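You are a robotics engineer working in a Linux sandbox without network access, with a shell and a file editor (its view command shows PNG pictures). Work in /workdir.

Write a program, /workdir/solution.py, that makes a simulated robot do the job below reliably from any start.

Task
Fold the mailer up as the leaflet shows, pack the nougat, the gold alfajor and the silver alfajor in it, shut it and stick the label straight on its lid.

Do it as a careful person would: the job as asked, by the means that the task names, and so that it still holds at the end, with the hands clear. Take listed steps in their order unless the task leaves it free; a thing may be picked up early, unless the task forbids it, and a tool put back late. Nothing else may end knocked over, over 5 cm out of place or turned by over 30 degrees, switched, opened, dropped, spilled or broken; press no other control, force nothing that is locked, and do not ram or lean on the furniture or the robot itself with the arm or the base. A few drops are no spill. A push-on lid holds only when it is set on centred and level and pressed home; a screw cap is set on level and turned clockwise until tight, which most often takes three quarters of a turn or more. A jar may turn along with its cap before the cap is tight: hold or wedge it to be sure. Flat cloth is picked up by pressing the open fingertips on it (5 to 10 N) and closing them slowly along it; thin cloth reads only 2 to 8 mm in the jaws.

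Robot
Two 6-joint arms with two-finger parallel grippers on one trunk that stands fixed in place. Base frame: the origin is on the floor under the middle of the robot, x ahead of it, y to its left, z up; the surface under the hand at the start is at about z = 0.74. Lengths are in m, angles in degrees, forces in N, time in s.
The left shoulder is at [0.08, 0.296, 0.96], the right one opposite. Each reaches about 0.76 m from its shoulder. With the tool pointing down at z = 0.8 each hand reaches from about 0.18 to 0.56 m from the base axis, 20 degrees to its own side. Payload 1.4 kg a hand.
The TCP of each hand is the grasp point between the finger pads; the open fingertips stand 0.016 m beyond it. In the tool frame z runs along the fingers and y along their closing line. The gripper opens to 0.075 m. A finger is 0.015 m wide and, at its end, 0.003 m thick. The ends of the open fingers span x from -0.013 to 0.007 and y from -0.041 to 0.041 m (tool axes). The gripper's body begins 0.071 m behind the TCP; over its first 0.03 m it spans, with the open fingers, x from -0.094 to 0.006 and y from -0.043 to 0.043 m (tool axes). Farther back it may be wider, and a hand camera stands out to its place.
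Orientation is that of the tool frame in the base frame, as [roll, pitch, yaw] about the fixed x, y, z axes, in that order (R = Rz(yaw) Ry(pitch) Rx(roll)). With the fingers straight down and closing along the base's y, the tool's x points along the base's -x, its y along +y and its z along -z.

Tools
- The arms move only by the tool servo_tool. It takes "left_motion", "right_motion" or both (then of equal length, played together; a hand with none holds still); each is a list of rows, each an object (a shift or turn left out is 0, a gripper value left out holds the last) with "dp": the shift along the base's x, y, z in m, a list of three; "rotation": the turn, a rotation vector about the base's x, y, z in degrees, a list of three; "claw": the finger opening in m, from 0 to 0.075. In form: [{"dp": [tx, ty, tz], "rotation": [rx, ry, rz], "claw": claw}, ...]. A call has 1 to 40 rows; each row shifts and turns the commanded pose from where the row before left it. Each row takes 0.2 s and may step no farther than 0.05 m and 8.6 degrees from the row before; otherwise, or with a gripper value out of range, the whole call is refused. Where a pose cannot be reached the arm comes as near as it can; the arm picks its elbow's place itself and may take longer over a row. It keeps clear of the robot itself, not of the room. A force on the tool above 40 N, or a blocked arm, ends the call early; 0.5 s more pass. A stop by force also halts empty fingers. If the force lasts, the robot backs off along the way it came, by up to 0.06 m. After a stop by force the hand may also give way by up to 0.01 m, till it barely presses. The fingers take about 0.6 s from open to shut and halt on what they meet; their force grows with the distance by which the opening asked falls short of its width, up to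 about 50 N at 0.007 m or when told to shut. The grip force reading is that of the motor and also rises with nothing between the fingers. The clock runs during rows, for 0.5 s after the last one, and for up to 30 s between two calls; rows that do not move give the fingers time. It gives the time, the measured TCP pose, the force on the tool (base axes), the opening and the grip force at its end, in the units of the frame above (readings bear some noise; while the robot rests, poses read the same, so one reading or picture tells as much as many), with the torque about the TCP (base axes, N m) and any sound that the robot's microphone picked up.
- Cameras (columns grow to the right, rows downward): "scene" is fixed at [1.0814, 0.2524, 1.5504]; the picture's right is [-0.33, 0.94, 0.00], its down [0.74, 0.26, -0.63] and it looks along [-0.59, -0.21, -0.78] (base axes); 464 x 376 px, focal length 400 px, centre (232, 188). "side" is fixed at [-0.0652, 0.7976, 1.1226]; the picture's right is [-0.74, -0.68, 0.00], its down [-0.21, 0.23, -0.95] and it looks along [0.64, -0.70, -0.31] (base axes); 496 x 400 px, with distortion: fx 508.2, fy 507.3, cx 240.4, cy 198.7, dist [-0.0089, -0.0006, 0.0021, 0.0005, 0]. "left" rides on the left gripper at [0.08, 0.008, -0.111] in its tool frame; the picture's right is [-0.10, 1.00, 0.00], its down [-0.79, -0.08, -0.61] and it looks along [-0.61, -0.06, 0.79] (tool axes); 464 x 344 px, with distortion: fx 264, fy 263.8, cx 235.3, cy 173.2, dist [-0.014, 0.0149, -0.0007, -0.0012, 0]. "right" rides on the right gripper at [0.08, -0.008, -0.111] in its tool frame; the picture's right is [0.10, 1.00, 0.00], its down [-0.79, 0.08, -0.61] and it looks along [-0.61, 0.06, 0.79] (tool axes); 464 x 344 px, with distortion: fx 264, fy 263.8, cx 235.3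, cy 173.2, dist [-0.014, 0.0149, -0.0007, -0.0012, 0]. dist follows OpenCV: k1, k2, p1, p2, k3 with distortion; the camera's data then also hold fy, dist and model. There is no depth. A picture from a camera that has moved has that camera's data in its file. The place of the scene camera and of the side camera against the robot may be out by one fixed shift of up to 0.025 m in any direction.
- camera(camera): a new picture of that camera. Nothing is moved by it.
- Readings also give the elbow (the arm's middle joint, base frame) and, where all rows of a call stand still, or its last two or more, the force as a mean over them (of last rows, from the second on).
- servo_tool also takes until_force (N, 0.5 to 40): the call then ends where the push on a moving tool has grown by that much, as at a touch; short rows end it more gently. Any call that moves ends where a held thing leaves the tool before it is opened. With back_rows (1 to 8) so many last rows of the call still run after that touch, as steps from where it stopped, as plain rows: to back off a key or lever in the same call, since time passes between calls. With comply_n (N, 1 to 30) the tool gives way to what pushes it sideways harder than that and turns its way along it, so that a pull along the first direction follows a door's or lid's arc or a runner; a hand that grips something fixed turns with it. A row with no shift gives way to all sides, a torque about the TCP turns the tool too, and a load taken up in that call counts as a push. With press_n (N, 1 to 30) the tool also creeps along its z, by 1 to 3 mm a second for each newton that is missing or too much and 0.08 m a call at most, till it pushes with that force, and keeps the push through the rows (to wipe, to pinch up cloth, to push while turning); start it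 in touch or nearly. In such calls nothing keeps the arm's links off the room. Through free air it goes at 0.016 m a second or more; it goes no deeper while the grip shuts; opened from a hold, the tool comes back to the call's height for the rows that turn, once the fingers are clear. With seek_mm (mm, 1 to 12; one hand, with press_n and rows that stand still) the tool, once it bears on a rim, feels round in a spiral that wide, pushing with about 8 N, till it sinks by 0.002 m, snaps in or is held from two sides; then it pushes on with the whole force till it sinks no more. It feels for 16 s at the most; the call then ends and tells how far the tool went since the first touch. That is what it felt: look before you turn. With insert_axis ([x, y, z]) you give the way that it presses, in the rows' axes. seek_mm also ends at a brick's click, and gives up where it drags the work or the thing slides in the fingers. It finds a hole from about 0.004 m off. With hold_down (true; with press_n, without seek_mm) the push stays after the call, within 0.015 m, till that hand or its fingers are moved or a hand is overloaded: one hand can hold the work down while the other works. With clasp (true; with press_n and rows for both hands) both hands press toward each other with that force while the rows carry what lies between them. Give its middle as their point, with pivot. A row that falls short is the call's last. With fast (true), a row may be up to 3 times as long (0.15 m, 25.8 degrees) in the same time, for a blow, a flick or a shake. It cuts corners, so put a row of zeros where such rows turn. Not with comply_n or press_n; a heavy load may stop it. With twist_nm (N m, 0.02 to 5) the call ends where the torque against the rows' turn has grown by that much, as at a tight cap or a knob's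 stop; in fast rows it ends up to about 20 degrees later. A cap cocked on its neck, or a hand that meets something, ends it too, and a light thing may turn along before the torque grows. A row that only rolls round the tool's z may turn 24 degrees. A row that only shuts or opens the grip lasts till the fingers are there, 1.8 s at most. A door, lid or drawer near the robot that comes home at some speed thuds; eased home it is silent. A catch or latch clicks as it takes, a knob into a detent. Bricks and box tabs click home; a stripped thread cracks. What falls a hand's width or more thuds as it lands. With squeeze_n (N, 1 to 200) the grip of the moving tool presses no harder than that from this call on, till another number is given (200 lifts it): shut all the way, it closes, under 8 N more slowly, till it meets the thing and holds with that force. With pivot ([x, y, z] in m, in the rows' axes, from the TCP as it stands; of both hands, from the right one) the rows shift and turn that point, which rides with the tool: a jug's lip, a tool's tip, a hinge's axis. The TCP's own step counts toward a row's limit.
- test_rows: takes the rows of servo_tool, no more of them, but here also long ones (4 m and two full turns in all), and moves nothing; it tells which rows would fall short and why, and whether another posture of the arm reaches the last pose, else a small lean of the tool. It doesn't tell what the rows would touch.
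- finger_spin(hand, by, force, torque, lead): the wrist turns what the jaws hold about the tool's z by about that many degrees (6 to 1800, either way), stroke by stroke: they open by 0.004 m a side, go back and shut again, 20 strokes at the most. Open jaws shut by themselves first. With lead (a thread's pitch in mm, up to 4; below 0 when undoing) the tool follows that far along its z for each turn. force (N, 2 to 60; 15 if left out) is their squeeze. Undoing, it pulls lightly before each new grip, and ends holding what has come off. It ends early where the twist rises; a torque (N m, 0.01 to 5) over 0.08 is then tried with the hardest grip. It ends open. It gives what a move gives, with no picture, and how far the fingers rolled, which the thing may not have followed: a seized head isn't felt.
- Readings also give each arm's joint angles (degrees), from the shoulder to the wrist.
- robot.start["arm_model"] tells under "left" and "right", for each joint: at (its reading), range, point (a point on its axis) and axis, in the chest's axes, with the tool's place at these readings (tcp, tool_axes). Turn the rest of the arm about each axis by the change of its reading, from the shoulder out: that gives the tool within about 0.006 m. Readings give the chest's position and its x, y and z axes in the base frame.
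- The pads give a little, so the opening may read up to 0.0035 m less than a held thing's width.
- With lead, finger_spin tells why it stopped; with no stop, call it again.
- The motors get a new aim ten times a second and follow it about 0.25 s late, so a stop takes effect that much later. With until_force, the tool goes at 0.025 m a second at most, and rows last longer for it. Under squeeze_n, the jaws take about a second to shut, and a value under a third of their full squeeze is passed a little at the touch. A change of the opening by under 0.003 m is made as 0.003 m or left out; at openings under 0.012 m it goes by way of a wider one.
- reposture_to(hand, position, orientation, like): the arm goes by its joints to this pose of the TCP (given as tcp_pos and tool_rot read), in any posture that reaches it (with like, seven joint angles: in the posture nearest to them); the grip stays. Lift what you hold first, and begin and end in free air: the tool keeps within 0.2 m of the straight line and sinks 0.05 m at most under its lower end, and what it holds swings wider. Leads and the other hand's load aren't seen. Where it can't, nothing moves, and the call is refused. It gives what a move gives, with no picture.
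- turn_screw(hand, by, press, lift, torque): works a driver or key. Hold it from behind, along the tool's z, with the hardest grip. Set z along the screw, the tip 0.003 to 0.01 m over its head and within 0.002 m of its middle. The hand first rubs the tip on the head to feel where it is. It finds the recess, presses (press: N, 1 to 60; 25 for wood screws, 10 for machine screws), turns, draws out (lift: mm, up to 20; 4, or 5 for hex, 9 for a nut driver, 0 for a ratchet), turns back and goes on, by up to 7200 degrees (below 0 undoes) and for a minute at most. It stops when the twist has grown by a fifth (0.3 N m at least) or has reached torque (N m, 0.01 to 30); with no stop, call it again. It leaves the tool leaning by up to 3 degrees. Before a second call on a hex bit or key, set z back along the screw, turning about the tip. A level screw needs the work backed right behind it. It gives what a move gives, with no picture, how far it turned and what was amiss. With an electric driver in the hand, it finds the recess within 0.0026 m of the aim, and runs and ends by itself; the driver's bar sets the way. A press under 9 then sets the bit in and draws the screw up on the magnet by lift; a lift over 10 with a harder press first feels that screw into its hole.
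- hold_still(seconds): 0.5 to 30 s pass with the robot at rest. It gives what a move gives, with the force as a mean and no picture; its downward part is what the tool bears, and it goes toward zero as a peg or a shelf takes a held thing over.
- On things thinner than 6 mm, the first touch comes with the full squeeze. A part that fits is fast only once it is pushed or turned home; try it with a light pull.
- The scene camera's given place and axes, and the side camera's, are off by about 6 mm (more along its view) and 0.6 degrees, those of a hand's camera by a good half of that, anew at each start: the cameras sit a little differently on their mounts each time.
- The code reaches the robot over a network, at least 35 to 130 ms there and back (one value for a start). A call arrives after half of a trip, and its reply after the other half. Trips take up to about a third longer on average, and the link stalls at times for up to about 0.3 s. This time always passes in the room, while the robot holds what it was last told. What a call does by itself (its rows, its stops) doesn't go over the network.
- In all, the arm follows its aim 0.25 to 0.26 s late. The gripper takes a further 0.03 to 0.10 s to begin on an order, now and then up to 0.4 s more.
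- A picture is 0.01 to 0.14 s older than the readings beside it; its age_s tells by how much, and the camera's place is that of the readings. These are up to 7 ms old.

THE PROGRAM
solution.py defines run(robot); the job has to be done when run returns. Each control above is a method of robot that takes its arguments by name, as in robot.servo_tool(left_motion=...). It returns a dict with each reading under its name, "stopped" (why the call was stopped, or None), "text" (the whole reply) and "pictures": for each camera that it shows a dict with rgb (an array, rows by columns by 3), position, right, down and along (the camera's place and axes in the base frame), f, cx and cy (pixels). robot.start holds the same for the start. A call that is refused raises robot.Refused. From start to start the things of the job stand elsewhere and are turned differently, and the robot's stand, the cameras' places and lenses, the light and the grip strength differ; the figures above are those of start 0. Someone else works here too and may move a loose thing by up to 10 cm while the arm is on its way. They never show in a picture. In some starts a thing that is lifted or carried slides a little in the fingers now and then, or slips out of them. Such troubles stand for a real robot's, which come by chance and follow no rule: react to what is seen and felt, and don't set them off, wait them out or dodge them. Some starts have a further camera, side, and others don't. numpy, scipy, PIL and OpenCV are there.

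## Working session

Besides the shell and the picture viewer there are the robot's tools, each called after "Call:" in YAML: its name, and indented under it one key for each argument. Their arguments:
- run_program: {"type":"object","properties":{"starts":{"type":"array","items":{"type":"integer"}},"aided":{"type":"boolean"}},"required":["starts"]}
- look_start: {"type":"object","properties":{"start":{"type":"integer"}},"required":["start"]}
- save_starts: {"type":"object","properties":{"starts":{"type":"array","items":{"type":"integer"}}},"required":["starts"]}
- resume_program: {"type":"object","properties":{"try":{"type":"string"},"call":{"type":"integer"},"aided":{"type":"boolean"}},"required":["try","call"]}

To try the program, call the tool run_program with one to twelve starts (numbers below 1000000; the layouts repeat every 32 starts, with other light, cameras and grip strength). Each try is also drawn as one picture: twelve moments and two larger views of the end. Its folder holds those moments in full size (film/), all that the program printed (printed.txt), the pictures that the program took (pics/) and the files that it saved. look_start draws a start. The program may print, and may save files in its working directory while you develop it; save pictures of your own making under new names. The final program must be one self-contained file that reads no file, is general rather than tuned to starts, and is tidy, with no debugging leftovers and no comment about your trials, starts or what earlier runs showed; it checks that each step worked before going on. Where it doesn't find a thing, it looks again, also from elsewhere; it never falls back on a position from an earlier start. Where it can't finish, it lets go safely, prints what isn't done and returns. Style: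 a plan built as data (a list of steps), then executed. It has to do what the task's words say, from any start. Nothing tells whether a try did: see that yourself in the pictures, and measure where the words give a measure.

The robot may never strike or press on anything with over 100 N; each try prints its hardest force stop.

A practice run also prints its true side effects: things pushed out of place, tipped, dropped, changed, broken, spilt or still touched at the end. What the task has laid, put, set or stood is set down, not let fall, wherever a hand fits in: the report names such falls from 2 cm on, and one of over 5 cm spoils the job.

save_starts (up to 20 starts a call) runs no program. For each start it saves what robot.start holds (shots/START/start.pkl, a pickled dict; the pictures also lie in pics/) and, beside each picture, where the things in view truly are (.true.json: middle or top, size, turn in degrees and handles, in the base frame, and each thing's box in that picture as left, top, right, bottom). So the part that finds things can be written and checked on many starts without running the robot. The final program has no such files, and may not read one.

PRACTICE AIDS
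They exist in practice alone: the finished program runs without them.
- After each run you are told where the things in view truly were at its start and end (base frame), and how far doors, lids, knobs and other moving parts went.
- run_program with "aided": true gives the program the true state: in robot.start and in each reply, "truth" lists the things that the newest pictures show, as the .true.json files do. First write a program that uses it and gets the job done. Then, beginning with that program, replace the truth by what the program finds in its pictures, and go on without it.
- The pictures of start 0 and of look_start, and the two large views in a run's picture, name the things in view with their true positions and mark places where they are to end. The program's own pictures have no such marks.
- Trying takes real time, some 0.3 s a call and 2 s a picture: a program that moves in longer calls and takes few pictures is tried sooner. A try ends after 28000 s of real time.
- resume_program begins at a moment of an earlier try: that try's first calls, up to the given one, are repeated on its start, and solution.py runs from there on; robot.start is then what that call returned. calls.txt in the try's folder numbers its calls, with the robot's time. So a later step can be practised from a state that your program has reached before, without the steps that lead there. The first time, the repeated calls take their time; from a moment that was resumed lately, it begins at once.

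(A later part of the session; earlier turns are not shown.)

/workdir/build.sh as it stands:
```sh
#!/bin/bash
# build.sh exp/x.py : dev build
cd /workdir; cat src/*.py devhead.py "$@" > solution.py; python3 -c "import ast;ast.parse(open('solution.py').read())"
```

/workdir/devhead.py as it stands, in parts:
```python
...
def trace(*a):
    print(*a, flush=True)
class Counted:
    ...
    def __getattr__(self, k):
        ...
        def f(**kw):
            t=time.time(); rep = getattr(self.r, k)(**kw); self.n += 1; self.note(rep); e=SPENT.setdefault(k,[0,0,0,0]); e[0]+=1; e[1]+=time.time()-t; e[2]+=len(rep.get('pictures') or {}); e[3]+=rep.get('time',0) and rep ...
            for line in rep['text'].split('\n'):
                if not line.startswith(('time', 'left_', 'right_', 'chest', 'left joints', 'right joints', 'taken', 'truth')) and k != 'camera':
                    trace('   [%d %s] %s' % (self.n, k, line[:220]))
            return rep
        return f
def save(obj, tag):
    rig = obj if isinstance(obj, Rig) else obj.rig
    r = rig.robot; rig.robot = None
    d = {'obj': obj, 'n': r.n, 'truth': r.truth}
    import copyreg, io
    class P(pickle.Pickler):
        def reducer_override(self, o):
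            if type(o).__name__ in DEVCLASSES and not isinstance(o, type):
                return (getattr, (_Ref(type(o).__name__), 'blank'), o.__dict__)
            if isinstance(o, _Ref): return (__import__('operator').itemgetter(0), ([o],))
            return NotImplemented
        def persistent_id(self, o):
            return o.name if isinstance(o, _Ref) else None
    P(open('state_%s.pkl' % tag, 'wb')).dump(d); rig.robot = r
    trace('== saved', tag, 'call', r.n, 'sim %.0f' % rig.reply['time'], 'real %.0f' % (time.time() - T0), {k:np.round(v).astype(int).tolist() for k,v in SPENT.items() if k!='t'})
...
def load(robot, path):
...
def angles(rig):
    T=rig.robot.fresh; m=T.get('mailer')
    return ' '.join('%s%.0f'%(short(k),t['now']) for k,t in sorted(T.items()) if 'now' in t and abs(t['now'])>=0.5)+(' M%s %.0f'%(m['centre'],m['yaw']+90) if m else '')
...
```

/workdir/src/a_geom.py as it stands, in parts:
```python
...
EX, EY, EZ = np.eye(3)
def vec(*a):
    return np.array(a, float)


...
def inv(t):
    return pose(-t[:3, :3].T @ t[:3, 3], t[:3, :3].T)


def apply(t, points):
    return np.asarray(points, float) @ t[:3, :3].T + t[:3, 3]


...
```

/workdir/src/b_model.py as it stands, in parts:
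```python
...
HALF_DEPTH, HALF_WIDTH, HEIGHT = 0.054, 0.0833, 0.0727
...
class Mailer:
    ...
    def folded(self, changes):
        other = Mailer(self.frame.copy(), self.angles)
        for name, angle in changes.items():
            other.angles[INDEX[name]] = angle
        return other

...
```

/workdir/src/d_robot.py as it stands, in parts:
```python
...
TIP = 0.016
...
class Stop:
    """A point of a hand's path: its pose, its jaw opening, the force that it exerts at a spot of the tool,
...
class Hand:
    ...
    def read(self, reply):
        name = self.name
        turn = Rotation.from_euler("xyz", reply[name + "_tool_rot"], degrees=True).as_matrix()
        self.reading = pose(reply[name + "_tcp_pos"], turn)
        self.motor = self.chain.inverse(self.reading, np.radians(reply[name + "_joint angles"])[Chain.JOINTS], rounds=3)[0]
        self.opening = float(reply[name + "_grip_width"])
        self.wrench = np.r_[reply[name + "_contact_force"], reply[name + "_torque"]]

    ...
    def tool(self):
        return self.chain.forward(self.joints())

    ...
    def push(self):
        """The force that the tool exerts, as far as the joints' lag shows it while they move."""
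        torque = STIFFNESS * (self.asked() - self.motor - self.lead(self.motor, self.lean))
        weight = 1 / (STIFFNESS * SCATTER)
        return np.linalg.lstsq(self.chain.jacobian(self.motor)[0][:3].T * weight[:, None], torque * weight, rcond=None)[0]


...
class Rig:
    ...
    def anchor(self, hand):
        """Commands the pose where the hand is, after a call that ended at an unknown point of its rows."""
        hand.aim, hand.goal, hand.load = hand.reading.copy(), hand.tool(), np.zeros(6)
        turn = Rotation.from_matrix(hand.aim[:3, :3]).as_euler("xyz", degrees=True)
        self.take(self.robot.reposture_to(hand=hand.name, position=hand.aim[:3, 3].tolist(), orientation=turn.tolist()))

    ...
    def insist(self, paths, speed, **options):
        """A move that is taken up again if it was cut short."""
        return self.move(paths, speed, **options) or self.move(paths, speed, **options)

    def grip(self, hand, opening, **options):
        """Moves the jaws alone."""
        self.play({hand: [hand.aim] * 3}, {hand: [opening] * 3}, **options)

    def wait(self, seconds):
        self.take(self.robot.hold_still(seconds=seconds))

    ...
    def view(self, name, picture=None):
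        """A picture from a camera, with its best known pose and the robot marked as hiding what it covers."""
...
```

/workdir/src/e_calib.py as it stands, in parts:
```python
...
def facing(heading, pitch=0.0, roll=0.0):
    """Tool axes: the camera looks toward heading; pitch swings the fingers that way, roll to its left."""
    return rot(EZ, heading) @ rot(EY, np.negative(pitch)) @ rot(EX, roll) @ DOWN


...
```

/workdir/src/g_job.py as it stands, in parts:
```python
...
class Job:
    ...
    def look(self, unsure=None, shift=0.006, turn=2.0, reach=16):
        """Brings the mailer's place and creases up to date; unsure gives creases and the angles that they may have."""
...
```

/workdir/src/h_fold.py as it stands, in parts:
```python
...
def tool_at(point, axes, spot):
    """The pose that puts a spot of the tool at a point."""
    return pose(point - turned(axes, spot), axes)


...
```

Call:
resume_program:
  try: "040_start14"
  call: 279
  aided: true

```text
start 14: the program ran to its end; ended at 823 s after 117 calls; force stops 1, the hardest at 40 N; side effects: sb box left back ear is still touched; picture: runs/046_start14/film.png
truly, at the start (base frame, m): mailer middle [0.456, 0.097, 0.741], turned -85.0 degrees; nougat middle [0.643, 0.29, 0.748], turned -30.0 degrees; mailer inside top [0.46, 0.097, 0.743], turned -85.0 degrees; gold alfajor middle [0.465, -0.243, 0.749], turned -52.0 degrees; silver alfajor middle [0.514, -0.333, 0.749], turned 104.0 degrees; label middle [0.549, -0.16, 0.815], turned -93.0 degrees; mailer front wall middle [0.366, 0.089, 0.741], turned to -0.0 degrees (shut 90.0, open 0.0); mailer left front ear middle [0.358, 0.193, 0.741], turned to -0.0 degrees (shut 90.0, open 0.0); mailer right inner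 wall middle [0.473, -0.102, 0.741], turned to 0.0 degrees (shut 90.0, open 0.0); mailer left outer wall middle [0.445, 0.216, 0.741], turned to -0.0 degrees (shut 90.0, open 0.0); mailer right front ear middle [0.376, -0.015, 0.741], turned to -0.0 degrees (shut 90.0, open 0.0); mailer right wall top middle [0.469, -0.063, 0.741], turned to 0.0 degrees (shut 90.0, open 0.0); mailer left wall top middle [0.442, 0.256, 0.741], turned to 0.0 degrees (shut 90.0, open 0.0); mailer right outer wall middle [0.466, -0.023, 0.741], turned to -0.0 degrees (shut 90.0, open 0.0); mailer left inner wall middle [0.439, 0.295, 0.741], turned to 0.0 degrees (shut 90.0, open 0.0); label feeder middle [0.59, -0.163, 0.777], turned -93.0 degrees
truly, at the end (base frame, m): mailer middle [0.427, 0.112, 0.742], turned -71.0 degrees; nougat middle [0.643, 0.29, 0.748], turned -30.0 degrees; mailer inside top [0.431, 0.113, 0.744], turned -71.0 degrees; gold alfajor middle [0.465, -0.243, 0.749], turned -52.0 degrees; silver alfajor middle [0.514, -0.333, 0.749], turned 104.0 degrees; label middle [0.549, -0.16, 0.815], turned -93.0 degrees; mailer left back ear middle [0.428, 0.201, 0.778], turned to 78.8 degrees (shut 90.0, open 0.0); mailer right lid wing middle [0.511, 0.036, 0.867], turned to -1.3 degrees (shut 90.0, open 0.0); mailer right inner wall middle [0.472, -0.016, 0.801], turned to 67.5 degrees (shut 90.0, open 0.0); mailer left front ear middle [0.36, 0.177, 0.783], turned to 81.1 degrees (shut 90.0, open 0.0); mailer left outer wall middle [0.388, 0.225, 0.747], turned to 7.4 degrees (shut 90.0, open 0.0); mailer right back ear middle [0.483, 0.044, 0.777], turned to 83.5 degrees (shut 90.0, open 0.0); mailer left lid wing middle [0.445, 0.222, 0.868], turned to 0.6 degrees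 (shut 90.0, open 0.0); mailer right front ear middle [0.415, 0.02, 0.782], turned to 83.8 degrees (shut 90.0, open 0.0); mailer left wall top middle [0.375, 0.262, 0.753], turned to -0.0 degrees (shut 90.0, open 0.0); mailer back wall middle [0.478, 0.129, 0.779], turned to 90.4 degrees (shut 90.0, open 0.0)
truly, parts that move: mailer front wall turns from 90 (shut) to 0 (open) degrees: -0 at the start, -0 to 81.1 on the way, 81.1 at the end; mailer left front ear turns from 90 (shut) to 0 (open) degrees: -0 at the start, -0 to 81.3 on the way, 81.1 at the end; mailer right inner wall turns from 90 (shut) to 0 (open) degrees: 0 at the start, 0 to 113 on the way, 67.5 at the end; mailer left outer wall turns from 90 (shut) to 0 (open) degrees: -0 at the start, -0 to 11 on the way, 7.4 at the end; mailer right front ear turns from 90 (shut) to 0 (open) degrees: -0 at the start, -0 to 119.4 on the way, 83.8 at the end; mailer right wall top turns from 90 (shut) to 0 (open) degrees: 0 at the start, -0.1 to 71.9 on the way, 57.7 at the end; mailer left wall top turns from 90 (shut) to 0 (open) degrees: 0 at the start, 0 to 0 on the way, -0 at the end; mailer right outer wall turns from 90 (shut) to 0 (open) degrees: -0 at the start, -0 to 90.3 on the way, 11.4 at the end
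w the measured one []
   [374 reposture_to] stops so far: 13
   [375 servo_tool] stops so far: 13
   [376 hold_still] stops so far: 13
  sq 28 0.0000 r off[ 1 -1 1] F[-2.9 -0.3 3.7] Lbe70 Lfe81 Llidw1 Lo7 Rbe86 Rfe79 Ri68 Rlidw-1 Ro44 Rt50 M[0.439, 0.103, 0.742] 27
   [377 servo_tool] stops so far: 13
   [378 hold_still] stops so far: 13
  sq 3 0.0000 r off[ 1 -1 2] F[-3. -0.3 3.8] Lbe70 Lfe81 Llidw1 Lo7 Rbe86 Rfe79 Ri69 Rlidw-1 Ro44 Rt49 M[0.439, 0.103, 0.742] 27
   [379 servo_tool] stops so far: 14, the hardest at 40 N
   [379 servo_tool] stopped in row 11 (right hand): the force on the tool passed its limit at 40 N (the readings are from after the stop); the commanded pose is now the measured one
cut short stopped in row 11 (right hand): the force on the tool passed its limit at 40 N (the readings are from after the stop); the commanded pose is now the measured one []
   [380 reposture_to] stops so far: 14, the hardest at 40 N
   [381 servo_tool] stops so far: 14, the hardest at 40 N
   [382 servo_tool] stops so far: 14, the hardest at 40 N
   [383 hold_still] stops so far: 14, the hardest at 40 N
  sq 28 0.0000 r off[ -8 -9 -18] F[ 1.2 -0.3 -15.3] Lbe78 Lfe81 Llidw1 Lo7 Rbe84 Rfe119 Ri113 Ro0 Rt70 M[0.428, 0.112, 0.742] 20
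   [384 servo_tool] stops so far: 14, the hardest at 40 N
   [385 hold_still] stops so far: 14, the hardest at 40 N
  sq 3 0.0000 r off[ -8 -9 -18] F[ 1.3 -0.3 -15.3] Lbe78 Lfe81 Llidw1 Lo7 Rbe84 Rfe119 Ri113 Ro0 Rt70 M[0.428, 0.112, 0.742] 20
   [386 servo_tool] stops so far: 14, the hardest at 40 N
   [387 servo_tool] stops so far: 14, the hardest at 40 N
   [388 hold_still] stops so far: 14, the hardest at 40 N
  sq 28 0.0000 r off[ -9 -9 -17] F[ 1.5 -0.3 -15.4] Lbe78 Lfe81 Llidw1 Lo7 Rbe84 Rfe119 Ri113 Ro0 Rt70 M[0.428, 0.112, 0.742] 20
   [389 servo_tool] stops so far: 14, the hardest at 40 N
   [390 hold_still] stops so far: 14, the hardest at 40 N
  sq 3 0.0000 r off[ -9 -9 -18] F[ 1.5 -0.3 -15.4] Lbe78 Lfe81 Llidw1 Lo7 Rbe84 Rfe119 Ri113 Ro0 Rt70 M[0.428, 0.112, 0.742] 20
   [391 servo_tool] stops so far: 14, the hardest at 40 N
   [392 servo_tool] stops so far: 14, the hardest at 40 N
   [393 servo_tool] stops so far: 14, the hardest at 40 N
  leave   r off[ 2 -2 3] F[ 0.3 0.2 -0.6] b90 Lbe79 Lfe81 Llidw1 Lo7 Rbe84 Rfe84 Ri68 Rlidw-1 M[0.427, 0.112, 0.742] 19
  look [(159, 256), (16, 69), (17, 75)] err 3.1 -6.2 0.1 f 78/? b 90/90 Lfe 86/81 Lbe 88/79 Lo -0/7 Rfe 76/84 Rbe 82/84 Ro 48/? Rt 39/? Ri 70/68
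UNFINISHED 13 not done
```

```bash
cd /workdir; grep -v "stops so far" runs/046_start14/printed.txt | head -50 | cut -c1-240
```

```text
PLAN Roll  ['right', 30] cost 12.75 worst 0.86 3 low u=0.00839 u=0.0206 low pitch=22.4 pitch=47 low roll=60 roll=47.5 call 279
  key under ['right', 'left'] [(0.0, 0), (0.0, 0), (0.0, 0), (0.0, 0), (0.86, 18), (0.64, 32), (0.0, 0)] ['r:right inner', 'l:left front ear']
  key shut ['right'] [(0.0, 0), (0.0, 0), (0.12, 34), (0.75, 26), (0.35, 36)] ['l:left front ear']
  key leave ['right'] [(0.0, 0), (0.0, 0), (0.12, 34), (0.75, 26), (0.35, 36)] ['l:left front ear']
  key leave ['right'] [(0.0, 0), (0.0, 0), (0.13, 34), (0.75, 26), (0.05, 36)] ['l:left front ear']
  look [(260, 344), (47, 68), (81, 196)] err -1.4 0.5 -0.4 f 80/81 b 90/90 Lfe 86/81 Lbe 87/87 Rfe 76/? Rbe 85/82
  tip under lift push roll shut r off[-4 0 2] F[ 2. -0.1 -0.3] l off[-5 2 -5] F[ -0.4  0.2 -10.2] b91 Lbe86 Lfe81 Llidw1 Lo11 Rbe90 Rfe90 Ri102 Ro90 Rt72 M[0.407, 0.108, 0.741] 9
== saved rr call 285 sim 609 real 61 {'servo_tool': [3, 50, 0, 609], 'camera': [3, 3, 3, 0]}
   [286 servo_tool] stopped in row 6 (right hand): the held thing left the tool; the commanded pose is now the measured one
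cut short stopped in row 6 (right hand): the held thing left the tool; the commanded pose is now the measured one []
  sq 28 0.0086 r off[-6 0 0] F[ 4.8 -1. -13. ] b91 Lbe87 Lfe81 Llidw1 Lo11 Rbe90 Rfe90 Ri110 Ro90 Rt70 M[0.408, 0.108, 0.742] 9
  sq 3 0.0086 r off[-6 0 1] F[ 4.8 -1. -12.9] b91 Lbe87 Lfe81 Llidw1 Lo11 Rbe90 Rfe90 Ri110 Ro90 Rt70 M[0.408, 0.108, 0.742] 9
  sq 28 0.0086 r off[-6 0 0] F[ 5.4 -1.2 -15.6] b91 Lbe87 Lfe81 Llidw1 Lo11 Rbe90 Rfe90 Ri110 Ro90 Rt70 M[0.408, 0.109, 0.742] 10
  sq 3 0.0086 r off[-6 0 0] F[ 5.3 -1.2 -15.5] b91 Lbe87 Lfe81 Llidw1 Lo11 Rbe90 Rfe90 Ri110 Ro90 Rt70 M[0.408, 0.109, 0.742] 10
  sq 28 0.0086 r off[-8 -1 -5] F[ 4.9 -1.7 -17. ] b91 Lbe87 Lfe81 Llidw1 Lo11 Rbe90 Rfe90 Ri110 Ro90 Rt71 M[0.408, 0.109, 0.742] 10
  sq 3 0.0086 r off[-7 -1 -5] F[ 4.8 -1.7 -16.9] b91 Lbe87 Lfe81 Llidw1 Lo11 Rbe90 Rfe90 Ri109 Ro90 Rt71 M[0.409, 0.109, 0.742] 10
  sq 28 0.0086 r off[-5 0 -1] F[ 5.3 -1.5 -17.6] b91 Lbe87 Lfe81 Llidw1 Lo11 Rbe90 Rfe90 Ri109 Ro90 Rt71 M[0.409, 0.109, 0.742] 10
  sq 3 0.0086 r off[-5 0 -1] F[ 5.3 -1.5 -17.6] b91 Lbe87 Lfe81 Llidw1 Lo11 Rbe90 Rfe90 Ri109 Ro90 Rt71 M[0.409, 0.109, 0.742] 10
  leave   r off[ 2 -2 4] F[ 0.4 0.4 -0.7] Lbe85 Lfe81 Llidw1 Lo10 Rbe87 Rfe83 Ri67 Ro57 Rt40 M[0.411, 0.103, 0.743] 11
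  look [(200, 287), (21, 61), (54, 72)] err -0.4 2.2 -1.5 f 80/? b 90/? Lfe 86/81 Lbe 88/85 Lo -0/10 Rfe 76/83 Rbe 85/87 Ro 52/57 Rt 39/40 Ri 69/67
PLAN Roll  ['right', 0] cost 11.68 worst 0.72 1 low u=0.00727 u=0.0202 low pitch=36.7 pitch=47 low roll=45 roll=40.8 call 313
  key shut ['right'] [(0.0, 0), (0.0, 0), (0.1, 34), (0.72, 27), (0.21, 36)] ['l:left front ear']
  key leave ['right'] [(0.0, 0), (0.0, 0), (0.1, 34), (0.72, 27), (0.21, 36)] ['l:left front ear']
  key leave ['right'] [(0.0, 0), (0.0, 0), (0.11, 34), (0.72, 27), (0.0, 0)] ['l:left front ear']
  look [(202, 309), (20, 63), (79, 89)] err -1.1 2.8 -1.1 f 79/? b 90/? Lfe 86/81 Lbe 88/85 Lo -0/10 Rfe 76/83 Rbe 85/87 Ro 50/? Rt 38/39 Ri 69/66
  tip under lift push roll shut r off[27 16 41] F[ 0.2 0. -6.3] l off[-1 1 -1] F[ -1.1  0.1 -10.2] Lbe75 Lfe81 Llidw1 Lo9 Rbe88 Rfe116 Ri72 Ro65 Rt43 M[0.427, 0.101, 0.741] 21
== saved rr call 318 sim 674 real 209 {'servo_tool': [21, 138, 0, 655], 'camera': [9, 8, 9, 0], 'reposture_to': [1, 3, 0, 1], 'hold_still': [8, 39, 0, 18]}
   [319 servo_tool] stopped in row 9 (right hand): the arm was blocked; the commanded pose is now the measured one
cut short stopped in row 9 (right hand): the arm was blocked; the commanded pose is now the measured one []
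   [321 servo_tool] stopped in row 11 (right hand): the arm was blocked; the commanded pose is now the measured one
cut short stopped in row 11 (right hand): the arm was blocked; the commanded pose is now the measured one []
  sq 28 0.0000 r off[2 1 3] F[-3.9 -0.9 4.6] b90 Lbe75 Lfe81 Llidw1 Lo9 Rbe88 Ri73 Rt43 M[0.427, 0.101, 0.741] 21
  sq 3 0.0000 r off[2 1 3] F[-3.6 -0.8 4.4] b90 Lbe75 Lfe81 Llidw1 Lo9 Rbe88 Ri73 Rt43 M[0.427, 0.101, 0.741] 21
   [327 servo_tool] stopped in row 12 (right hand): the arm was blocked; the commanded pose is now the measured one
cut short stopped in row 12 (right hand): the arm was blocked; the commanded pose is now the measured one []
   [329 servo_tool] stopped in row 12 (right hand): the arm was blocked; the commanded pose is now the measured one
cut short stopped in row 12 (right hand): the arm was blocked; the commanded pose is now the measured one []
  sq 28 0.0000 r off[2 0 2] F[-2.7 -0.2 3.9] Lbe75 Lfe81 Llidw1 Lo9 Rbe88 Ri78 Ro63 Rt38 M[0.427, 0.101, 0.741] 21
  sq 3 0.0000 r off[2 0 3] F[-2.6 -0.2 3.9] Lbe75 Lfe81 Llidw1 Lo9 Rbe88 Ri78 Ro62 Rt39 M[0.427, 0.101, 0.741] 21
   [335 servo_tool] stopped in row 12 (right hand): the arm was blocked; the commanded pose is now the measured one
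cut short stopped in row 12 (right hand): the arm was blocked; the commanded pose is now the measured one []
   [337 servo_tool] stopped in row 12 (right hand): the arm was blocked; the commanded pose is now the measured one
cut short stopped in row 12 (right hand): the arm was blocked; the commanded pose is now the measured one []
  sq 28 0.0000 r off[2 0 2] F[-1.2 -0.2 2.6] b90 Lbe75 Lfe81 Llidw1 Lo9 lid-1 Rbe88 Ri80 Rt36 M[0.427, 0.101, 0.741] 21
  sq 3 0.0000 r off[1 0 2] F[-0.8 -0.2 2.3] b90 Lbe74 Lfe81 Llidw1 Lo9 lid-1 Rbe88 Ri79 Rt37 M[0.427, 0.101, 0.741] 21
   [343 servo_tool] stopped in row 13 (right hand): the arm was blocked; the commanded pose is now the measured one
cut short stopped in row 13 (right hand): the arm was blocked; the commanded pose is now the measured one []
   [345 servo_tool] stopped in row 12 (right hand): the arm was blocked; the commanded pose is now the measured one
cut short stopped in row 12 (right hand): the arm was blocked; the commanded pose is now the measured one []
  sq 28 0.0000 r off[2 0 2] F[-0.6 0.  2.6] Lbe74 Lfe81 Llidw1 Lo9 lid-1 Rbe88 Ri79 Ro63 Rt37 M[0.427, 0.101, 0.741] 22
```

```bash
cd /workdir; sed -i "s/'right joints', 'taken', 'truth'))/'right joints', 'taken', 'truth', 'stops so far'))/" devhead.py; cat > exp/r8.py <<'E'
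def run(robot):
    job=load(robot,'/workdir/runs/046_start14/state_rr.pkl'); rig=job.rig; hand=rig.right; L=rig.left; F=job.mailer.frame
    def say(t):
        z=inv(F)@hand.tool()
        trace(t,'open %.4f gf %.1f'%(hand.opening,rig.reply['right_grip_force']),'F',hand.push().round(1),'tip',apply(z,(0,0,TIP)).round(4),'pitch %.0f roll %.1f'%(math.degrees(math.atan2(z[0,2],-z[2,2])),math.degrees(math.asin(z[2,1]))),angles(rig))
    def at(u,z,claw,force=0,pitch=45): return Stop(F@tool_at(vec(u,-(HALF_WIDTH-0.0034),z),facing(0,pitch),vec(0.004,0,TIP)),claw,-force*EZ,spot=(0.006,0,-0.071))
    def go(s,**k): rig.insist({hand:s},0.04,**k)
    say('begin')
    go(at(0.033,0.030,0.015)); say('there')
    rig.grip(hand,0.0,squeeze_n=8); say('sq 8')
    for f in (8,14,20):
        go(at(0.033,0.02,0.0,f),jaws=False); say('down %d'%f); rig.wait(2); say('later')
    rig.view("right")
    for q in (4,14,8,20,8):
        rig.grip(hand,0.0,squeeze_n=q); rig.wait(2); say('sq %d'%q)
E
./build.sh exp/steps.py exp/r8.py
```

```text
(no output)
```

Call:
resume_program:
  try: "046_start14"
  call: 285
  aided: true

```text
start 14: the program ran to its end; ended at 647 s after 21 calls; force stops 0; side effects: sb box left back ear is still touched; sb box right side is still touched; sb box right inner is still touched; sb box right roll is still touched; picture: runs/047_start14/film.png
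truly, at the start (base frame, m): mailer middle [0.456, 0.097, 0.741], turned -85.0 degrees; nougat middle [0.643, 0.29, 0.748], turned -30.0 degrees; mailer inside top [0.46, 0.097, 0.743], turned -85.0 degrees; gold alfajor middle [0.465, -0.243, 0.749], turned -52.0 degrees; silver alfajor middle [0.514, -0.333, 0.749], turned 104.0 degrees; label middle [0.549, -0.16, 0.815], turned -93.0 degrees; mailer front wall middle [0.366, 0.089, 0.741], turned to -0.0 degrees (shut 90.0, open 0.0); mailer left front ear middle [0.358, 0.193, 0.741], turned to -0.0 degrees (shut 90.0, open 0.0); mailer right inner wall middle [0.473, -0.102, 0.741], turned to 0.0 degrees (shut 90.0, open 0.0); mailer left outer wall middle [0.445, 0.216, 0.741], turned to -0.0 degrees (shut 90.0, open 0.0); mailer right front ear middle [0.376, -0.015, 0.741], turned to -0.0 degrees (shut 90.0, open 0.0); mailer right wall top middle [0.469, -0.063, 0.741], turned to 0.0 degrees (shut 90.0, open 0.0); mailer left wall top middle [0.442, 0.256, 0.741], turned to 0.0 degrees (shut 90.0, open 0.0); mailer right outer wall middle [0.466, -0.023, 0.741], turned to -0.0 degrees (shut 90.0, open 0.0); mailer left inner wall middle [0.439, 0.295, 0.741], turned to 0.0 degrees (shut 90.0, open 0.0); label feeder middle [0.59, -0.163, 0.777], turned -93.0 degrees
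truly, at the end (base frame, m): mailer middle [0.43, 0.103, 0.741], turned -67.0 degrees; nougat middle [0.643, 0.29, 0.748], turned -30.0 degrees; mailer inside top [0.434, 0.105, 0.743], turned -67.0 degrees; gold alfajor middle [0.465, -0.243, 0.749], turned -52.0 degrees; silver alfajor middle [0.514, -0.333, 0.749], turned 104.0 degrees; label middle [0.549, -0.16, 0.815], turned -93.0 degrees; mailer right outer wall middle [0.463, 0.027, 0.778], turned to 90.2 degrees (shut 90.0, open 0.0); mailer right inner wall middle [0.46, 0.033, 0.781], turned to 112.1 degrees (shut 90.0, open 0.0); mailer right back ear middle [0.489, 0.041, 0.776], turned to 89.8 degrees (shut 90.0, open 0.0); mailer left back ear middle [0.424, 0.195, 0.776], turned to 73.7 degrees (shut 90.0, open 0.0); mailer right wall top middle [0.461, 0.03, 0.816], turned to 67.8 degrees (shut 90.0, open 0.0); mailer right front ear middle [0.429, 0.016, 0.78], turned to 89.8 degrees (shut 90.0, open 0.0); mailer left front ear middle [0.365, 0.166, 0.78], turned to 81.3 degrees (shut 90.0, open 0.0); mailer left outer wall middle [0.383, 0.213, 0.746], turned to 6.5 degrees (shut 90.0, open 0.0); mailer left lid wing middle [0.439, 0.214, 0.866], turned to 0.8 degrees (shut 90.0, open 0.0); mailer left wall top middle [0.368, 0.25, 0.75], turned to -0.0 degrees (shut 90.0, open 0.0)
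truly, parts that move: mailer front wall turns from 90 (shut) to 0 (open) degrees: -0 at the start, -0 to 81.1 on the way, 81.1 at the end; mailer left front ear turns from 90 (shut) to 0 (open) degrees: -0 at the start, -0 to 81.3 on the way, 81.3 at the end; mailer right inner wall turns from 90 (shut) to 0 (open) degrees: 0 at the start, 0 to 113.2 on the way, 112.1 at the end; mailer left outer wall turns from 90 (shut) to 0 (open) degrees: -0 at the start, -0 to 11 on the way, 6.5 at the end; mailer right front ear turns from 90 (shut) to 0 (open) degrees: -0 at the start, -0 to 90 on the way, 89.8 at the end; mailer right wall top turns from 90 (shut) to 0 (open) degrees: 0 at the start, -0.1 to 71.9 on the way, 67.8 at the end; mailer left wall top turns from 90 (shut) to 0 (open) degrees: 0 at the start, 0 to 0 on the way, -0 at the end; mailer right outer wall turns from 90 (shut) to 0 (open) degrees: -0 at the start, -0 to 90.3 on the way, 90.2 at the end
ll -0.3 b91 Lbe83 Lfe81 Llidw1 Lo11 Rbe90 Rfe90 Ri104 Ro90 Rt71 M[0.412, 0.106, 0.741] 13
sq 8 open 0.0099 gf 6.4 F [ 15.5   8.1 -27.1] tip [-0.0045 -0.0686  0.0355] pitch 43 roll -0.9 b91 Lbe83 Lfe81 Llidw1 Lo11 Rbe90 Rfe90 Ri112 Ro90 Rt68 M[0.412, 0.106, 0.741] 13
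   [365 servo_tool] right hand out of reach, approached as far as the arm can: row 2 (row 2: the arm would meet the other arm; short by 0.009 m and 3.0 degrees)
cut short None ['right hand out of reach, approached as far as the arm can: row 2 (row 2: the arm would meet the other arm; short by 0.009 m and 3.0 degrees)']
down 8 open 0.0086 gf 34.3 F [  6.4   2.4 -12.4] tip [ 0.0247 -0.0749  0.0227] pitch 43 roll -0.4 Lbe75 Lfe81 Llidw1 Lo8 Rbe90 Rfe90 Ri113 Ro90 Rt67 M[0.427, 0.103, 0.741] 22
later open 0.0086 gf 34.6 F [  6.2   2.3 -12.1] tip [ 0.0252 -0.0749  0.0227] pitch 43 roll -0.4 Lbe75 Lfe81 Llidw1 Lo8 Rbe90 Rfe90 Ri113 Ro90 Rt67 M[0.428, 0.103, 0.741] 22
down 14 open 0.0086 gf 33.9 F [  6.9   2.1 -16.5] tip [ 0.0255 -0.0744  0.0215] pitch 43 roll -0.6 Lbe74 Lfe81 Llidw1 Lo7 Rbe90 Rfe90 Ri113 Ro90 Rt67 M[0.429, 0.103, 0.741] 22
later open 0.0086 gf 34.9 F [  6.8   2.1 -16.3] tip [ 0.0258 -0.0745  0.0214] pitch 43 roll -0.7 Lbe74 Lfe81 Llidw1 Lo7 Rbe90 Rfe90 Ri113 Ro90 Rt67 M[0.429, 0.103, 0.741] 22
down 20 open 0.0086 gf 34.3 F [  7.2   1.8 -20.7] tip [ 0.0234 -0.0746  0.0172] pitch 42 roll -0.8 Lbe74 Lfe81 Llidw1 Lo7 Rbe90 Rfe90 Ri113 Ro90 Rt67 M[0.429, 0.103, 0.741] 22
later open 0.0086 gf 34.1 F [  7.2   1.8 -20.6] tip [ 0.0243 -0.0742  0.0179] pitch 43 roll -0.9 Lbe74 Lfe81 Llidw1 Lo7 Rbe90 Rfe90 Ri112 Ro90 Rt68 M[0.429, 0.103, 0.741] 23
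sq 4 open 0.0086 gf 34.7 F [  7.1   1.8 -20.6] tip [ 0.0249 -0.0741  0.0183] pitch 43 roll -0.8 Lbe74 Lfe81 Llidw1 Lo7 Rbe90 Rfe90 Ri112 Ro90 Rt68 M[0.429, 0.103, 0.741] 23
sq 14 open 0.0086 gf 33.9 F [  7.    1.7 -20.3] tip [ 0.0255 -0.0741  0.0184] pitch 43 roll -0.8 Lbe74 Lfe81 Llidw1 Lo7 Rbe90 Rfe90 Ri112 Ro90 Rt68 M[0.43, 0.103, 0.741] 23
sq 8 open 0.0086 gf 34.5 F [  7.1   1.7 -20.3] tip [ 0.0258 -0.0744  0.019 ] pitch 43 roll -0.8 Lbe74 Lfe81 Llidw1 Lo7 Rbe90 Rfe90 Ri112 Ro90 Rt68 M[0.43, 0.103, 0.741] 23
sq 20 open 0.0086 gf 34.6 F [  7.    1.7 -20.3] tip [ 0.0262 -0.0743  0.0192] pitch 43 roll -0.8 Lbe74 Lfe81 Llidw1 Lo7 Rbe90 Rfe90 Ri112 Ro90 Rt68 M[0.43, 0.103, 0.741] 23
sq 8 open 0.0086 gf 34.9 F [  6.9   1.7 -19.9] tip [ 0.027  -0.0743  0.0193] pitch 43 roll -0.8 Lbe74 Lfe81 Llidw1 Lo6 Rbe90 Rfe90 Ri112 Ro90 Rt68 M[0.43, 0.103, 0.741] 23
```

```bash
cd /workdir; cat runs/047_start14/printed.txt | cut -c1-200
```

```text
begin open 0.0132 gf 0.2 F [-1.6 -0.4 -4.1] tip [ 0.0577 -0.0759  0.0789] pitch 55 roll 2.5 b91 Lbe86 Lfe81 Llidw1 Lo11 Rbe90 Rfe90 Ri102 Ro90 Rt72 M[0.407, 0.108, 0.741] 9
there open 0.0139 gf 4.0 F [ 15.9   8.1 -27.6] tip [-0.0047 -0.0672  0.0376] pitch 44 roll -0.3 b91 Lbe83 Lfe81 Llidw1 Lo11 Rbe90 Rfe90 Ri104 Ro90 Rt71 M[0.412, 0.106, 0.741] 13
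sq 8 open 0.0099 gf 6.4 F [ 15.5   8.1 -27.1] tip [-0.0045 -0.0686  0.0355] pitch 43 roll -0.9 b91 Lbe83 Lfe81 Llidw1 Lo11 Rbe90 Rfe90 Ri112 Ro90 Rt68 M[0.412, 0.106, 0.741] 13
   [365 servo_tool] right hand out of reach, approached as far as the arm can: row 2 (row 2: the arm would meet the other arm; short by 0.009 m and 3.0 degrees)
cut short None ['right hand out of reach, approached as far as the arm can: row 2 (row 2: the arm would meet the other arm; short by 0.009 m and 3.0 degrees)']
down 8 open 0.0086 gf 34.3 F [  6.4   2.4 -12.4] tip [ 0.0247 -0.0749  0.0227] pitch 43 roll -0.4 Lbe75 Lfe81 Llidw1 Lo8 Rbe90 Rfe90 Ri113 Ro90 Rt67 M[0.427, 0.103, 0.741] 22
later open 0.0086 gf 34.6 F [  6.2   2.3 -12.1] tip [ 0.0252 -0.0749  0.0227] pitch 43 roll -0.4 Lbe75 Lfe81 Llidw1 Lo8 Rbe90 Rfe90 Ri113 Ro90 Rt67 M[0.428, 0.103, 0.741] 22
down 14 open 0.0086 gf 33.9 F [  6.9   2.1 -16.5] tip [ 0.0255 -0.0744  0.0215] pitch 43 roll -0.6 Lbe74 Lfe81 Llidw1 Lo7 Rbe90 Rfe90 Ri113 Ro90 Rt67 M[0.429, 0.103, 0.741] 22
later open 0.0086 gf 34.9 F [  6.8   2.1 -16.3] tip [ 0.0258 -0.0745  0.0214] pitch 43 roll -0.7 Lbe74 Lfe81 Llidw1 Lo7 Rbe90 Rfe90 Ri113 Ro90 Rt67 M[0.429, 0.103, 0.741] 22
down 20 open 0.0086 gf 34.3 F [  7.2   1.8 -20.7] tip [ 0.0234 -0.0746  0.0172] pitch 42 roll -0.8 Lbe74 Lfe81 Llidw1 Lo7 Rbe90 Rfe90 Ri113 Ro90 Rt67 M[0.429, 0.103, 0.741] 22
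later open 0.0086 gf 34.1 F [  7.2   1.8 -20.6] tip [ 0.0243 -0.0742  0.0179] pitch 43 roll -0.9 Lbe74 Lfe81 Llidw1 Lo7 Rbe90 Rfe90 Ri112 Ro90 Rt68 M[0.429, 0.103, 0.741] 23
sq 4 open 0.0086 gf 34.7 F [  7.1   1.8 -20.6] tip [ 0.0249 -0.0741  0.0183] pitch 43 roll -0.8 Lbe74 Lfe81 Llidw1 Lo7 Rbe90 Rfe90 Ri112 Ro90 Rt68 M[0.429, 0.103, 0.741] 23
sq 14 open 0.0086 gf 33.9 F [  7.    1.7 -20.3] tip [ 0.0255 -0.0741  0.0184] pitch 43 roll -0.8 Lbe74 Lfe81 Llidw1 Lo7 Rbe90 Rfe90 Ri112 Ro90 Rt68 M[0.43, 0.103, 0.741] 23
sq 8 open 0.0086 gf 34.5 F [  7.1   1.7 -20.3] tip [ 0.0258 -0.0744  0.019 ] pitch 43 roll -0.8 Lbe74 Lfe81 Llidw1 Lo7 Rbe90 Rfe90 Ri112 Ro90 Rt68 M[0.43, 0.103, 0.741] 23
sq 20 open 0.0086 gf 34.6 F [  7.    1.7 -20.3] tip [ 0.0262 -0.0743  0.0192] pitch 43 roll -0.8 Lbe74 Lfe81 Llidw1 Lo7 Rbe90 Rfe90 Ri112 Ro90 Rt68 M[0.43, 0.103, 0.741] 23
sq 8 open 0.0086 gf 34.9 F [  6.9   1.7 -19.9] tip [ 0.027  -0.0743  0.0193] pitch 43 roll -0.8 Lbe74 Lfe81 Llidw1 Lo6 Rbe90 Rfe90 Ri112 Ro90 Rt68 M[0.43, 0.103, 0.741] 23
```

```bash
cd /workdir; python3 - <<'E'
s=open('devhead.py').read()
s=s.replace("def save(obj, tag):\n","def save(obj, tag):\n    while os.path.exists('state_%s.pkl' % tag): tag += 'x'\n")
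open('devhead.py','w').write(s)
E
cat > exp/r8.py <<'E'
def run(robot):
    job=load(robot,'/workdir/runs/044_start14/state_b.pkl'); rig=job.rig; hand=rig.right; L=rig.left; F=job.mailer.frame
    def say(t):
        z=inv(F)@hand.tool()
        trace(t,'open %.4f gf %.1f'%(hand.opening,rig.reply['right_grip_force']),'F',hand.push().round(1),'tip',apply(z,(0,0,TIP)).round(4),'pitch %.0f roll %.1f'%(math.degrees(math.atan2(z[0,2],-z[2,2])),math.degrees(math.asin(z[2,1]))),' '.join(w for w in angles(rig).split() if w[:2] in('Ri','Ro','Rt') or w[0]=='f'))
    def at(u,z,claw,force=0,pitch=45): return Stop(F@tool_at(vec(u,-(HALF_WIDTH-0.0034),z),facing(0,pitch),vec(0.004,0,TIP)),claw,-force*EZ,spot=(0.006,0,-0.071))
    def go(s,**k): rig.insist({hand:s},0.04,**k)
    go(at(0.031,0.030,0.015)); say('there')
    rig.grip(hand,0.0,squeeze_n=12); say('sq 12')
    rig.grip(hand,0.0,squeeze_n=5); say('sq 5')
    for f in (8,14,20):
        go(at(0.031,0.02,0.0,f),jaws=False); say('down %d'%f); rig.wait(2); say('later')
    for q in (14,5,20,5,30,5):
        rig.grip(hand,0.0,squeeze_n=q); rig.wait(2); say('sq %d'%q)
    go(at(0.031,0.02,0.0,0),jaws=False); say('unload')
    rig.anchor(hand); say('anchored')
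    rig.grip(hand,0.0,squeeze_n=5); say('sq 5')
    rig.grip(hand,0.026,squeeze_n=200); say('open')
    go(at(0.031,0.09,0.026)); say('up')
    save(job,'a')
E
./build.sh exp/steps.py exp/r8.py
```

```text
(no output)
```

Call:
resume_program:
  try: "044_start14"
  call: 286
  aided: true

```text
start 14: the program ran to its end; ended at 657 s after 26 calls; force stops 0; side effects: sb box left back ear is still touched; picture: runs/048_start14/film.png
truly, at the start (base frame, m): mailer middle [0.456, 0.097, 0.741], turned -85.0 degrees; nougat middle [0.643, 0.29, 0.748], turned -30.0 degrees; mailer inside top [0.46, 0.097, 0.743], turned -85.0 degrees; gold alfajor middle [0.465, -0.243, 0.749], turned -52.0 degrees; silver alfajor middle [0.514, -0.333, 0.749], turned 104.0 degrees; label middle [0.549, -0.16, 0.815], turned -93.0 degrees; mailer front wall middle [0.366, 0.089, 0.741], turned to -0.0 degrees (shut 90.0, open 0.0); mailer left front ear middle [0.358, 0.193, 0.741], turned to -0.0 degrees (shut 90.0, open 0.0); mailer right inner wall middle [0.473, -0.102, 0.741], turned to 0.0 degrees (shut 90.0, open 0.0); mailer left outer wall middle [0.445, 0.216, 0.741], turned to -0.0 degrees (shut 90.0, open 0.0); mailer right front ear middle [0.376, -0.015, 0.741], turned to -0.0 degrees (shut 90.0, open 0.0); mailer right wall top middle [0.469, -0.063, 0.741], turned to 0.0 degrees (shut 90.0, open 0.0); mailer left wall top middle [0.442, 0.256, 0.741], turned to 0.0 degrees (shut 90.0, open 0.0); mailer right outer wall middle [0.466, -0.023, 0.741], turned to -0.0 degrees (shut 90.0, open 0.0); mailer left inner wall middle [0.439, 0.295, 0.741], turned to 0.0 degrees (shut 90.0, open 0.0); label feeder middle [0.59, -0.163,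 0.777], turned -93.0 degrees
truly, at the end (base frame, m): mailer middle [0.408, 0.108, 0.741], turned -81.0 degrees; nougat middle [0.643, 0.29, 0.748], turned -30.0 degrees; gold alfajor middle [0.465, -0.243, 0.749], turned -52.0 degrees; silver alfajor middle [0.514, -0.333, 0.749], turned 104.0 degrees; label middle [0.549, -0.16, 0.815], turned -93.0 degrees; mailer left back ear middle [0.424, 0.193, 0.776], turned to 86.6 degrees (shut 90.0, open 0.0); mailer right wall top middle [0.421, 0.028, 0.815], turned to 78.5 degrees (shut 90.0, open 0.0); mailer right lid wing middle [0.476, 0.018, 0.866], turned to 0.3 degrees (shut 90.0, open 0.0); mailer left front ear middle [0.36, 0.184, 0.779], turned to 81.3 degrees (shut 90.0, open 0.0); mailer left outer wall middle [0.389, 0.225, 0.749], turned to 11.1 degrees (shut 90.0, open 0.0); mailer right inner wall middle [0.421, 0.032, 0.78], turned to 100.8 degrees (shut 90.0, open 0.0); mailer right outer wall middle [0.422, 0.025, 0.778], turned to 89.7 degrees (shut 90.0, open 0.0); mailer left lid wing middle [0.443, 0.214, 0.866], turned to 0.8 degrees (shut 90.0, open 0.0); mailer right front ear middle [0.387, 0.023, 0.779], turned to 89.5 degrees (shut 90.0, open 0.0); mailer lid middle [0.46, 0.116, 0.867], turned to 0.1 degrees (shut 90.0, open 0.0); mailer left wall top middle [0.382, 0.264, 0.756], turned to -0.0 degrees (shut 90.0, open 0.0)
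truly, parts that move: mailer front wall turns from 90 (shut) to 0 (open) degrees: -0 at the start, -0 to -0 on the way, -0 at the end; mailer left front ear turns from 90 (shut) to 0 (open) degrees: -0 at the start, -0 to 81.3 on the way, 81.3 at the end; mailer right inner wall turns from 90 (shut) to 0 (open) degrees: 0 at the start, 0 to 113.3 on the way, 100.8 at the end; mailer left outer wall turns from 90 (shut) to 0 (open) degrees: -0 at the start, -0 to 11.2 on the way, 11.1 at the end; mailer right front ear turns from 90 (shut) to 0 (open) degrees: -0 at the start, -0 to 90 on the way, 89.5 at the end; mailer right wall top turns from 90 (shut) to 0 (open) degrees: 0 at the start, 0 to 79.9 on the way, 78.5 at the end; mailer left wall top turns from 90 (shut) to 0 (open) degrees: 0 at the start, 0 to 0 on the way, -0 at the end; mailer right outer wall turns from 90 (shut) to 0 (open) degrees: -0 at the start, -0 to 90.2 on the way, 89.7 at the end
there open 0.0149 gf 1.6 F [ 2.5  0.6 -1.5] tip [ 0.0306 -0.0787  0.0363] pitch 44 roll 0.2 Ri105 Ro90 Rt68
sq 12 open 0.0092 gf 7.3 F [ 2.7  1.  -1.5] tip [ 0.0303 -0.0811  0.0358] pitch 44 roll -0.4 Ri111 Ro90 Rt69
sq 5 open 0.0092 gf 7.1 F [ 2.7  1.1 -1.4] tip [ 0.0304 -0.081   0.0357] pitch 44 roll -0.4 Ri113 Ro90 Rt67
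down 8 open 0.0092 gf 8.1 F [ 3.8  0.8 -8.7] tip [ 0.0305 -0.0808  0.0262] pitch 44 roll -0.6 Ri113 Ro90 Rt67
later open 0.0092 gf 7.3 F [ 3.4  0.7 -8.4] tip [ 0.0306 -0.0805  0.0252] pitch 44 roll -0.6 Ri113 Ro90 Rt67
down 14 open 0.0092 gf 6.8 F [  3.9   0.2 -12.8] tip [ 0.0299 -0.0805  0.0238] pitch 44 roll -0.6 Ri113 Ro90 Rt67
later open 0.0092 gf 6.8 F [  3.8   0.2 -12.7] tip [ 0.03   -0.0807  0.0237] pitch 44 roll -0.6 Ri112 Ro90 Rt68
down 20 open 0.0092 gf 7.3 F [  4.7  -0.1 -17.4] tip [ 0.0267 -0.0822  0.0208] pitch 44 roll -0.9 Ri111 Ro90 Rt69
later open 0.0092 gf 7.4 F [  4.6  -0.2 -17.3] tip [ 0.0267 -0.0823  0.0206] pitch 44 roll -0.9 Ri110 Ro90 Rt70
sq 14 open 0.0089 gf 11.8 F [  4.5  -0.2 -17.2] tip [ 0.0269 -0.0824  0.0204] pitch 44 roll -0.9 Ri109 Ro90 Rt71
sq 5 open 0.0092 gf 6.4 F [  4.3  -0.3 -17.1] tip [ 0.027  -0.0825  0.0203] pitch 44 roll -0.8 Ri108 Ro90 Rt73
sq 20 open 0.0089 gf 16.5 F [  4.3  -0.3 -17.1] tip [ 0.0271 -0.0823  0.0203] pitch 44 roll -0.8 Ri107 Ro90 Rt73
sq 5 open 0.0092 gf 7.4 F [  4.2  -0.3 -16.9] tip [ 0.027  -0.0826  0.0199] pitch 44 roll -0.8 Ri104 Ro90 Rt76
sq 30 open 0.0089 gf 28.0 F [  4.2  -0.4 -16.9] tip [ 0.0271 -0.0825  0.02  ] pitch 44 roll -0.8 Ri103 Ro90 Rt77
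sq 5 open 0.0092 gf 7.7 F [  4.   -0.4 -16.8] tip [ 0.0272 -0.0827  0.0197] pitch 44 roll -0.8 Ri101 Ro90 Rt79
unload open 0.0092 gf 8.5 F [ 1.3  0.9 -1. ] tip [ 0.0335 -0.0816  0.025 ] pitch 45 roll -0.5 Ri100 Ro90 Rt80
anchored open 0.0092 gf 8.4 F [-3.2 -1.1  3.9] tip [ 0.0334 -0.0816  0.0255] pitch 45 roll -0.6 Ri100 Ro90 Rt80
sq 5 open 0.0092 gf 8.9 F [-3.2 -1.1  3.9] tip [ 0.0334 -0.0816  0.0256] pitch 45 roll -0.6 Ri100 Ro90 Rt80
open open 0.0264 gf 0.0 F [-3.3 -1.3  4. ] tip [ 0.0339 -0.0807  0.0261] pitch 45 roll -0.4 Ri100 Ro90 Rt79
up open 0.0264 gf 0.0 F [ 0.1  0.5 -0.1] tip [ 0.0365 -0.0814  0.0958] pitch 45 roll -0.3 Ri101 Ro90 Rt78
== saved a call 312 sim 657 real 140 {'servo_tool': [16, 62, 0, 633], 'hold_still': [9, 75, 0, 23], 'reposture_to': [1, 2, 0, 1]}
```

```bash
cd /workdir; head -16 runs/048_start14/printed.txt | cut -c1-200
```

```text
there open 0.0149 gf 1.6 F [ 2.5  0.6 -1.5] tip [ 0.0306 -0.0787  0.0363] pitch 44 roll 0.2 Ri105 Ro90 Rt68
sq 12 open 0.0092 gf 7.3 F [ 2.7  1.  -1.5] tip [ 0.0303 -0.0811  0.0358] pitch 44 roll -0.4 Ri111 Ro90 Rt69
sq 5 open 0.0092 gf 7.1 F [ 2.7  1.1 -1.4] tip [ 0.0304 -0.081   0.0357] pitch 44 roll -0.4 Ri113 Ro90 Rt67
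down 8 open 0.0092 gf 8.1 F [ 3.8  0.8 -8.7] tip [ 0.0305 -0.0808  0.0262] pitch 44 roll -0.6 Ri113 Ro90 Rt67
later open 0.0092 gf 7.3 F [ 3.4  0.7 -8.4] tip [ 0.0306 -0.0805  0.0252] pitch 44 roll -0.6 Ri113 Ro90 Rt67
down 14 open 0.0092 gf 6.8 F [  3.9   0.2 -12.8] tip [ 0.0299 -0.0805  0.0238] pitch 44 roll -0.6 Ri113 Ro90 Rt67
later open 0.0092 gf 6.8 F [  3.8   0.2 -12.7] tip [ 0.03   -0.0807  0.0237] pitch 44 roll -0.6 Ri112 Ro90 Rt68
down 20 open 0.0092 gf 7.3 F [  4.7  -0.1 -17.4] tip [ 0.0267 -0.0822  0.0208] pitch 44 roll -0.9 Ri111 Ro90 Rt69
later open 0.0092 gf 7.4 F [  4.6  -0.2 -17.3] tip [ 0.0267 -0.0823  0.0206] pitch 44 roll -0.9 Ri110 Ro90 Rt70
sq 14 open 0.0089 gf 11.8 F [  4.5  -0.2 -17.2] tip [ 0.0269 -0.0824  0.0204] pitch 44 roll -0.9 Ri109 Ro90 Rt71
sq 5 open 0.0092 gf 6.4 F [  4.3  -0.3 -17.1] tip [ 0.027  -0.0825  0.0203] pitch 44 roll -0.8 Ri108 Ro90 Rt73
sq 20 open 0.0089 gf 16.5 F [  4.3  -0.3 -17.1] tip [ 0.0271 -0.0823  0.0203] pitch 44 roll -0.8 Ri107 Ro90 Rt73
sq 5 open 0.0092 gf 7.4 F [  4.2  -0.3 -16.9] tip [ 0.027  -0.0826  0.0199] pitch 44 roll -0.8 Ri104 Ro90 Rt76
sq 30 open 0.0089 gf 28.0 F [  4.2  -0.4 -16.9] tip [ 0.0271 -0.0825  0.02  ] pitch 44 roll -0.8 Ri103 Ro90 Rt77
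sq 5 open 0.0092 gf 7.7 F [  4.   -0.4 -16.8] tip [ 0.0272 -0.0827  0.0197] pitch 44 roll -0.8 Ri101 Ro90 Rt79
unload open 0.0092 gf 8.5 F [ 1.3  0.9 -1. ] tip [ 0.0335 -0.0816  0.025 ] pitch 45 roll -0.5 Ri100 Ro90 Rt80
```

```bash
cd /workdir; python3 - <<'E'
s=open('exp/r8.py').read()
a=s.index("    rig.grip(hand,0.0,squeeze_n=12)")
s=s[:a]+'''    rig.grip(hand,0.0,squeeze_n=14); say('sq 14')
    go(at(0.031,0.02,0.0,20),jaws=False); say('down')
    for k in range(2):
        rig.grip(hand,0.014,squeeze_n=14); say('open'); rig.wait(1); say('later'); rig.wait(2); say('later')
        if rig.clicks: break
        rig.grip(hand,0.0,squeeze_n=22); say('sq')
    go(at(0.031,0.02,0.014,25),jaws=False); say('down 25'); rig.wait(2); say('later'); rig.view("right")
    go(at(0.031,0.02,0.0,0),jaws=False); say('unload')
    rig.grip(hand,0.026,squeeze_n=200); say('open')
    go(at(0.031,0.09,0.026)); say('up')
    job.mailer=job.mailer.folded({"right outer":90,"right top":90,"right inner":90,"right front ear":90,"right back ear":90,"front":88})
    job.look()
    save(job,'14')
'''
open('exp/r8.py','w').write(s)
E
./build.sh exp/steps.py exp/r8.py
```

```text
(no output)
```

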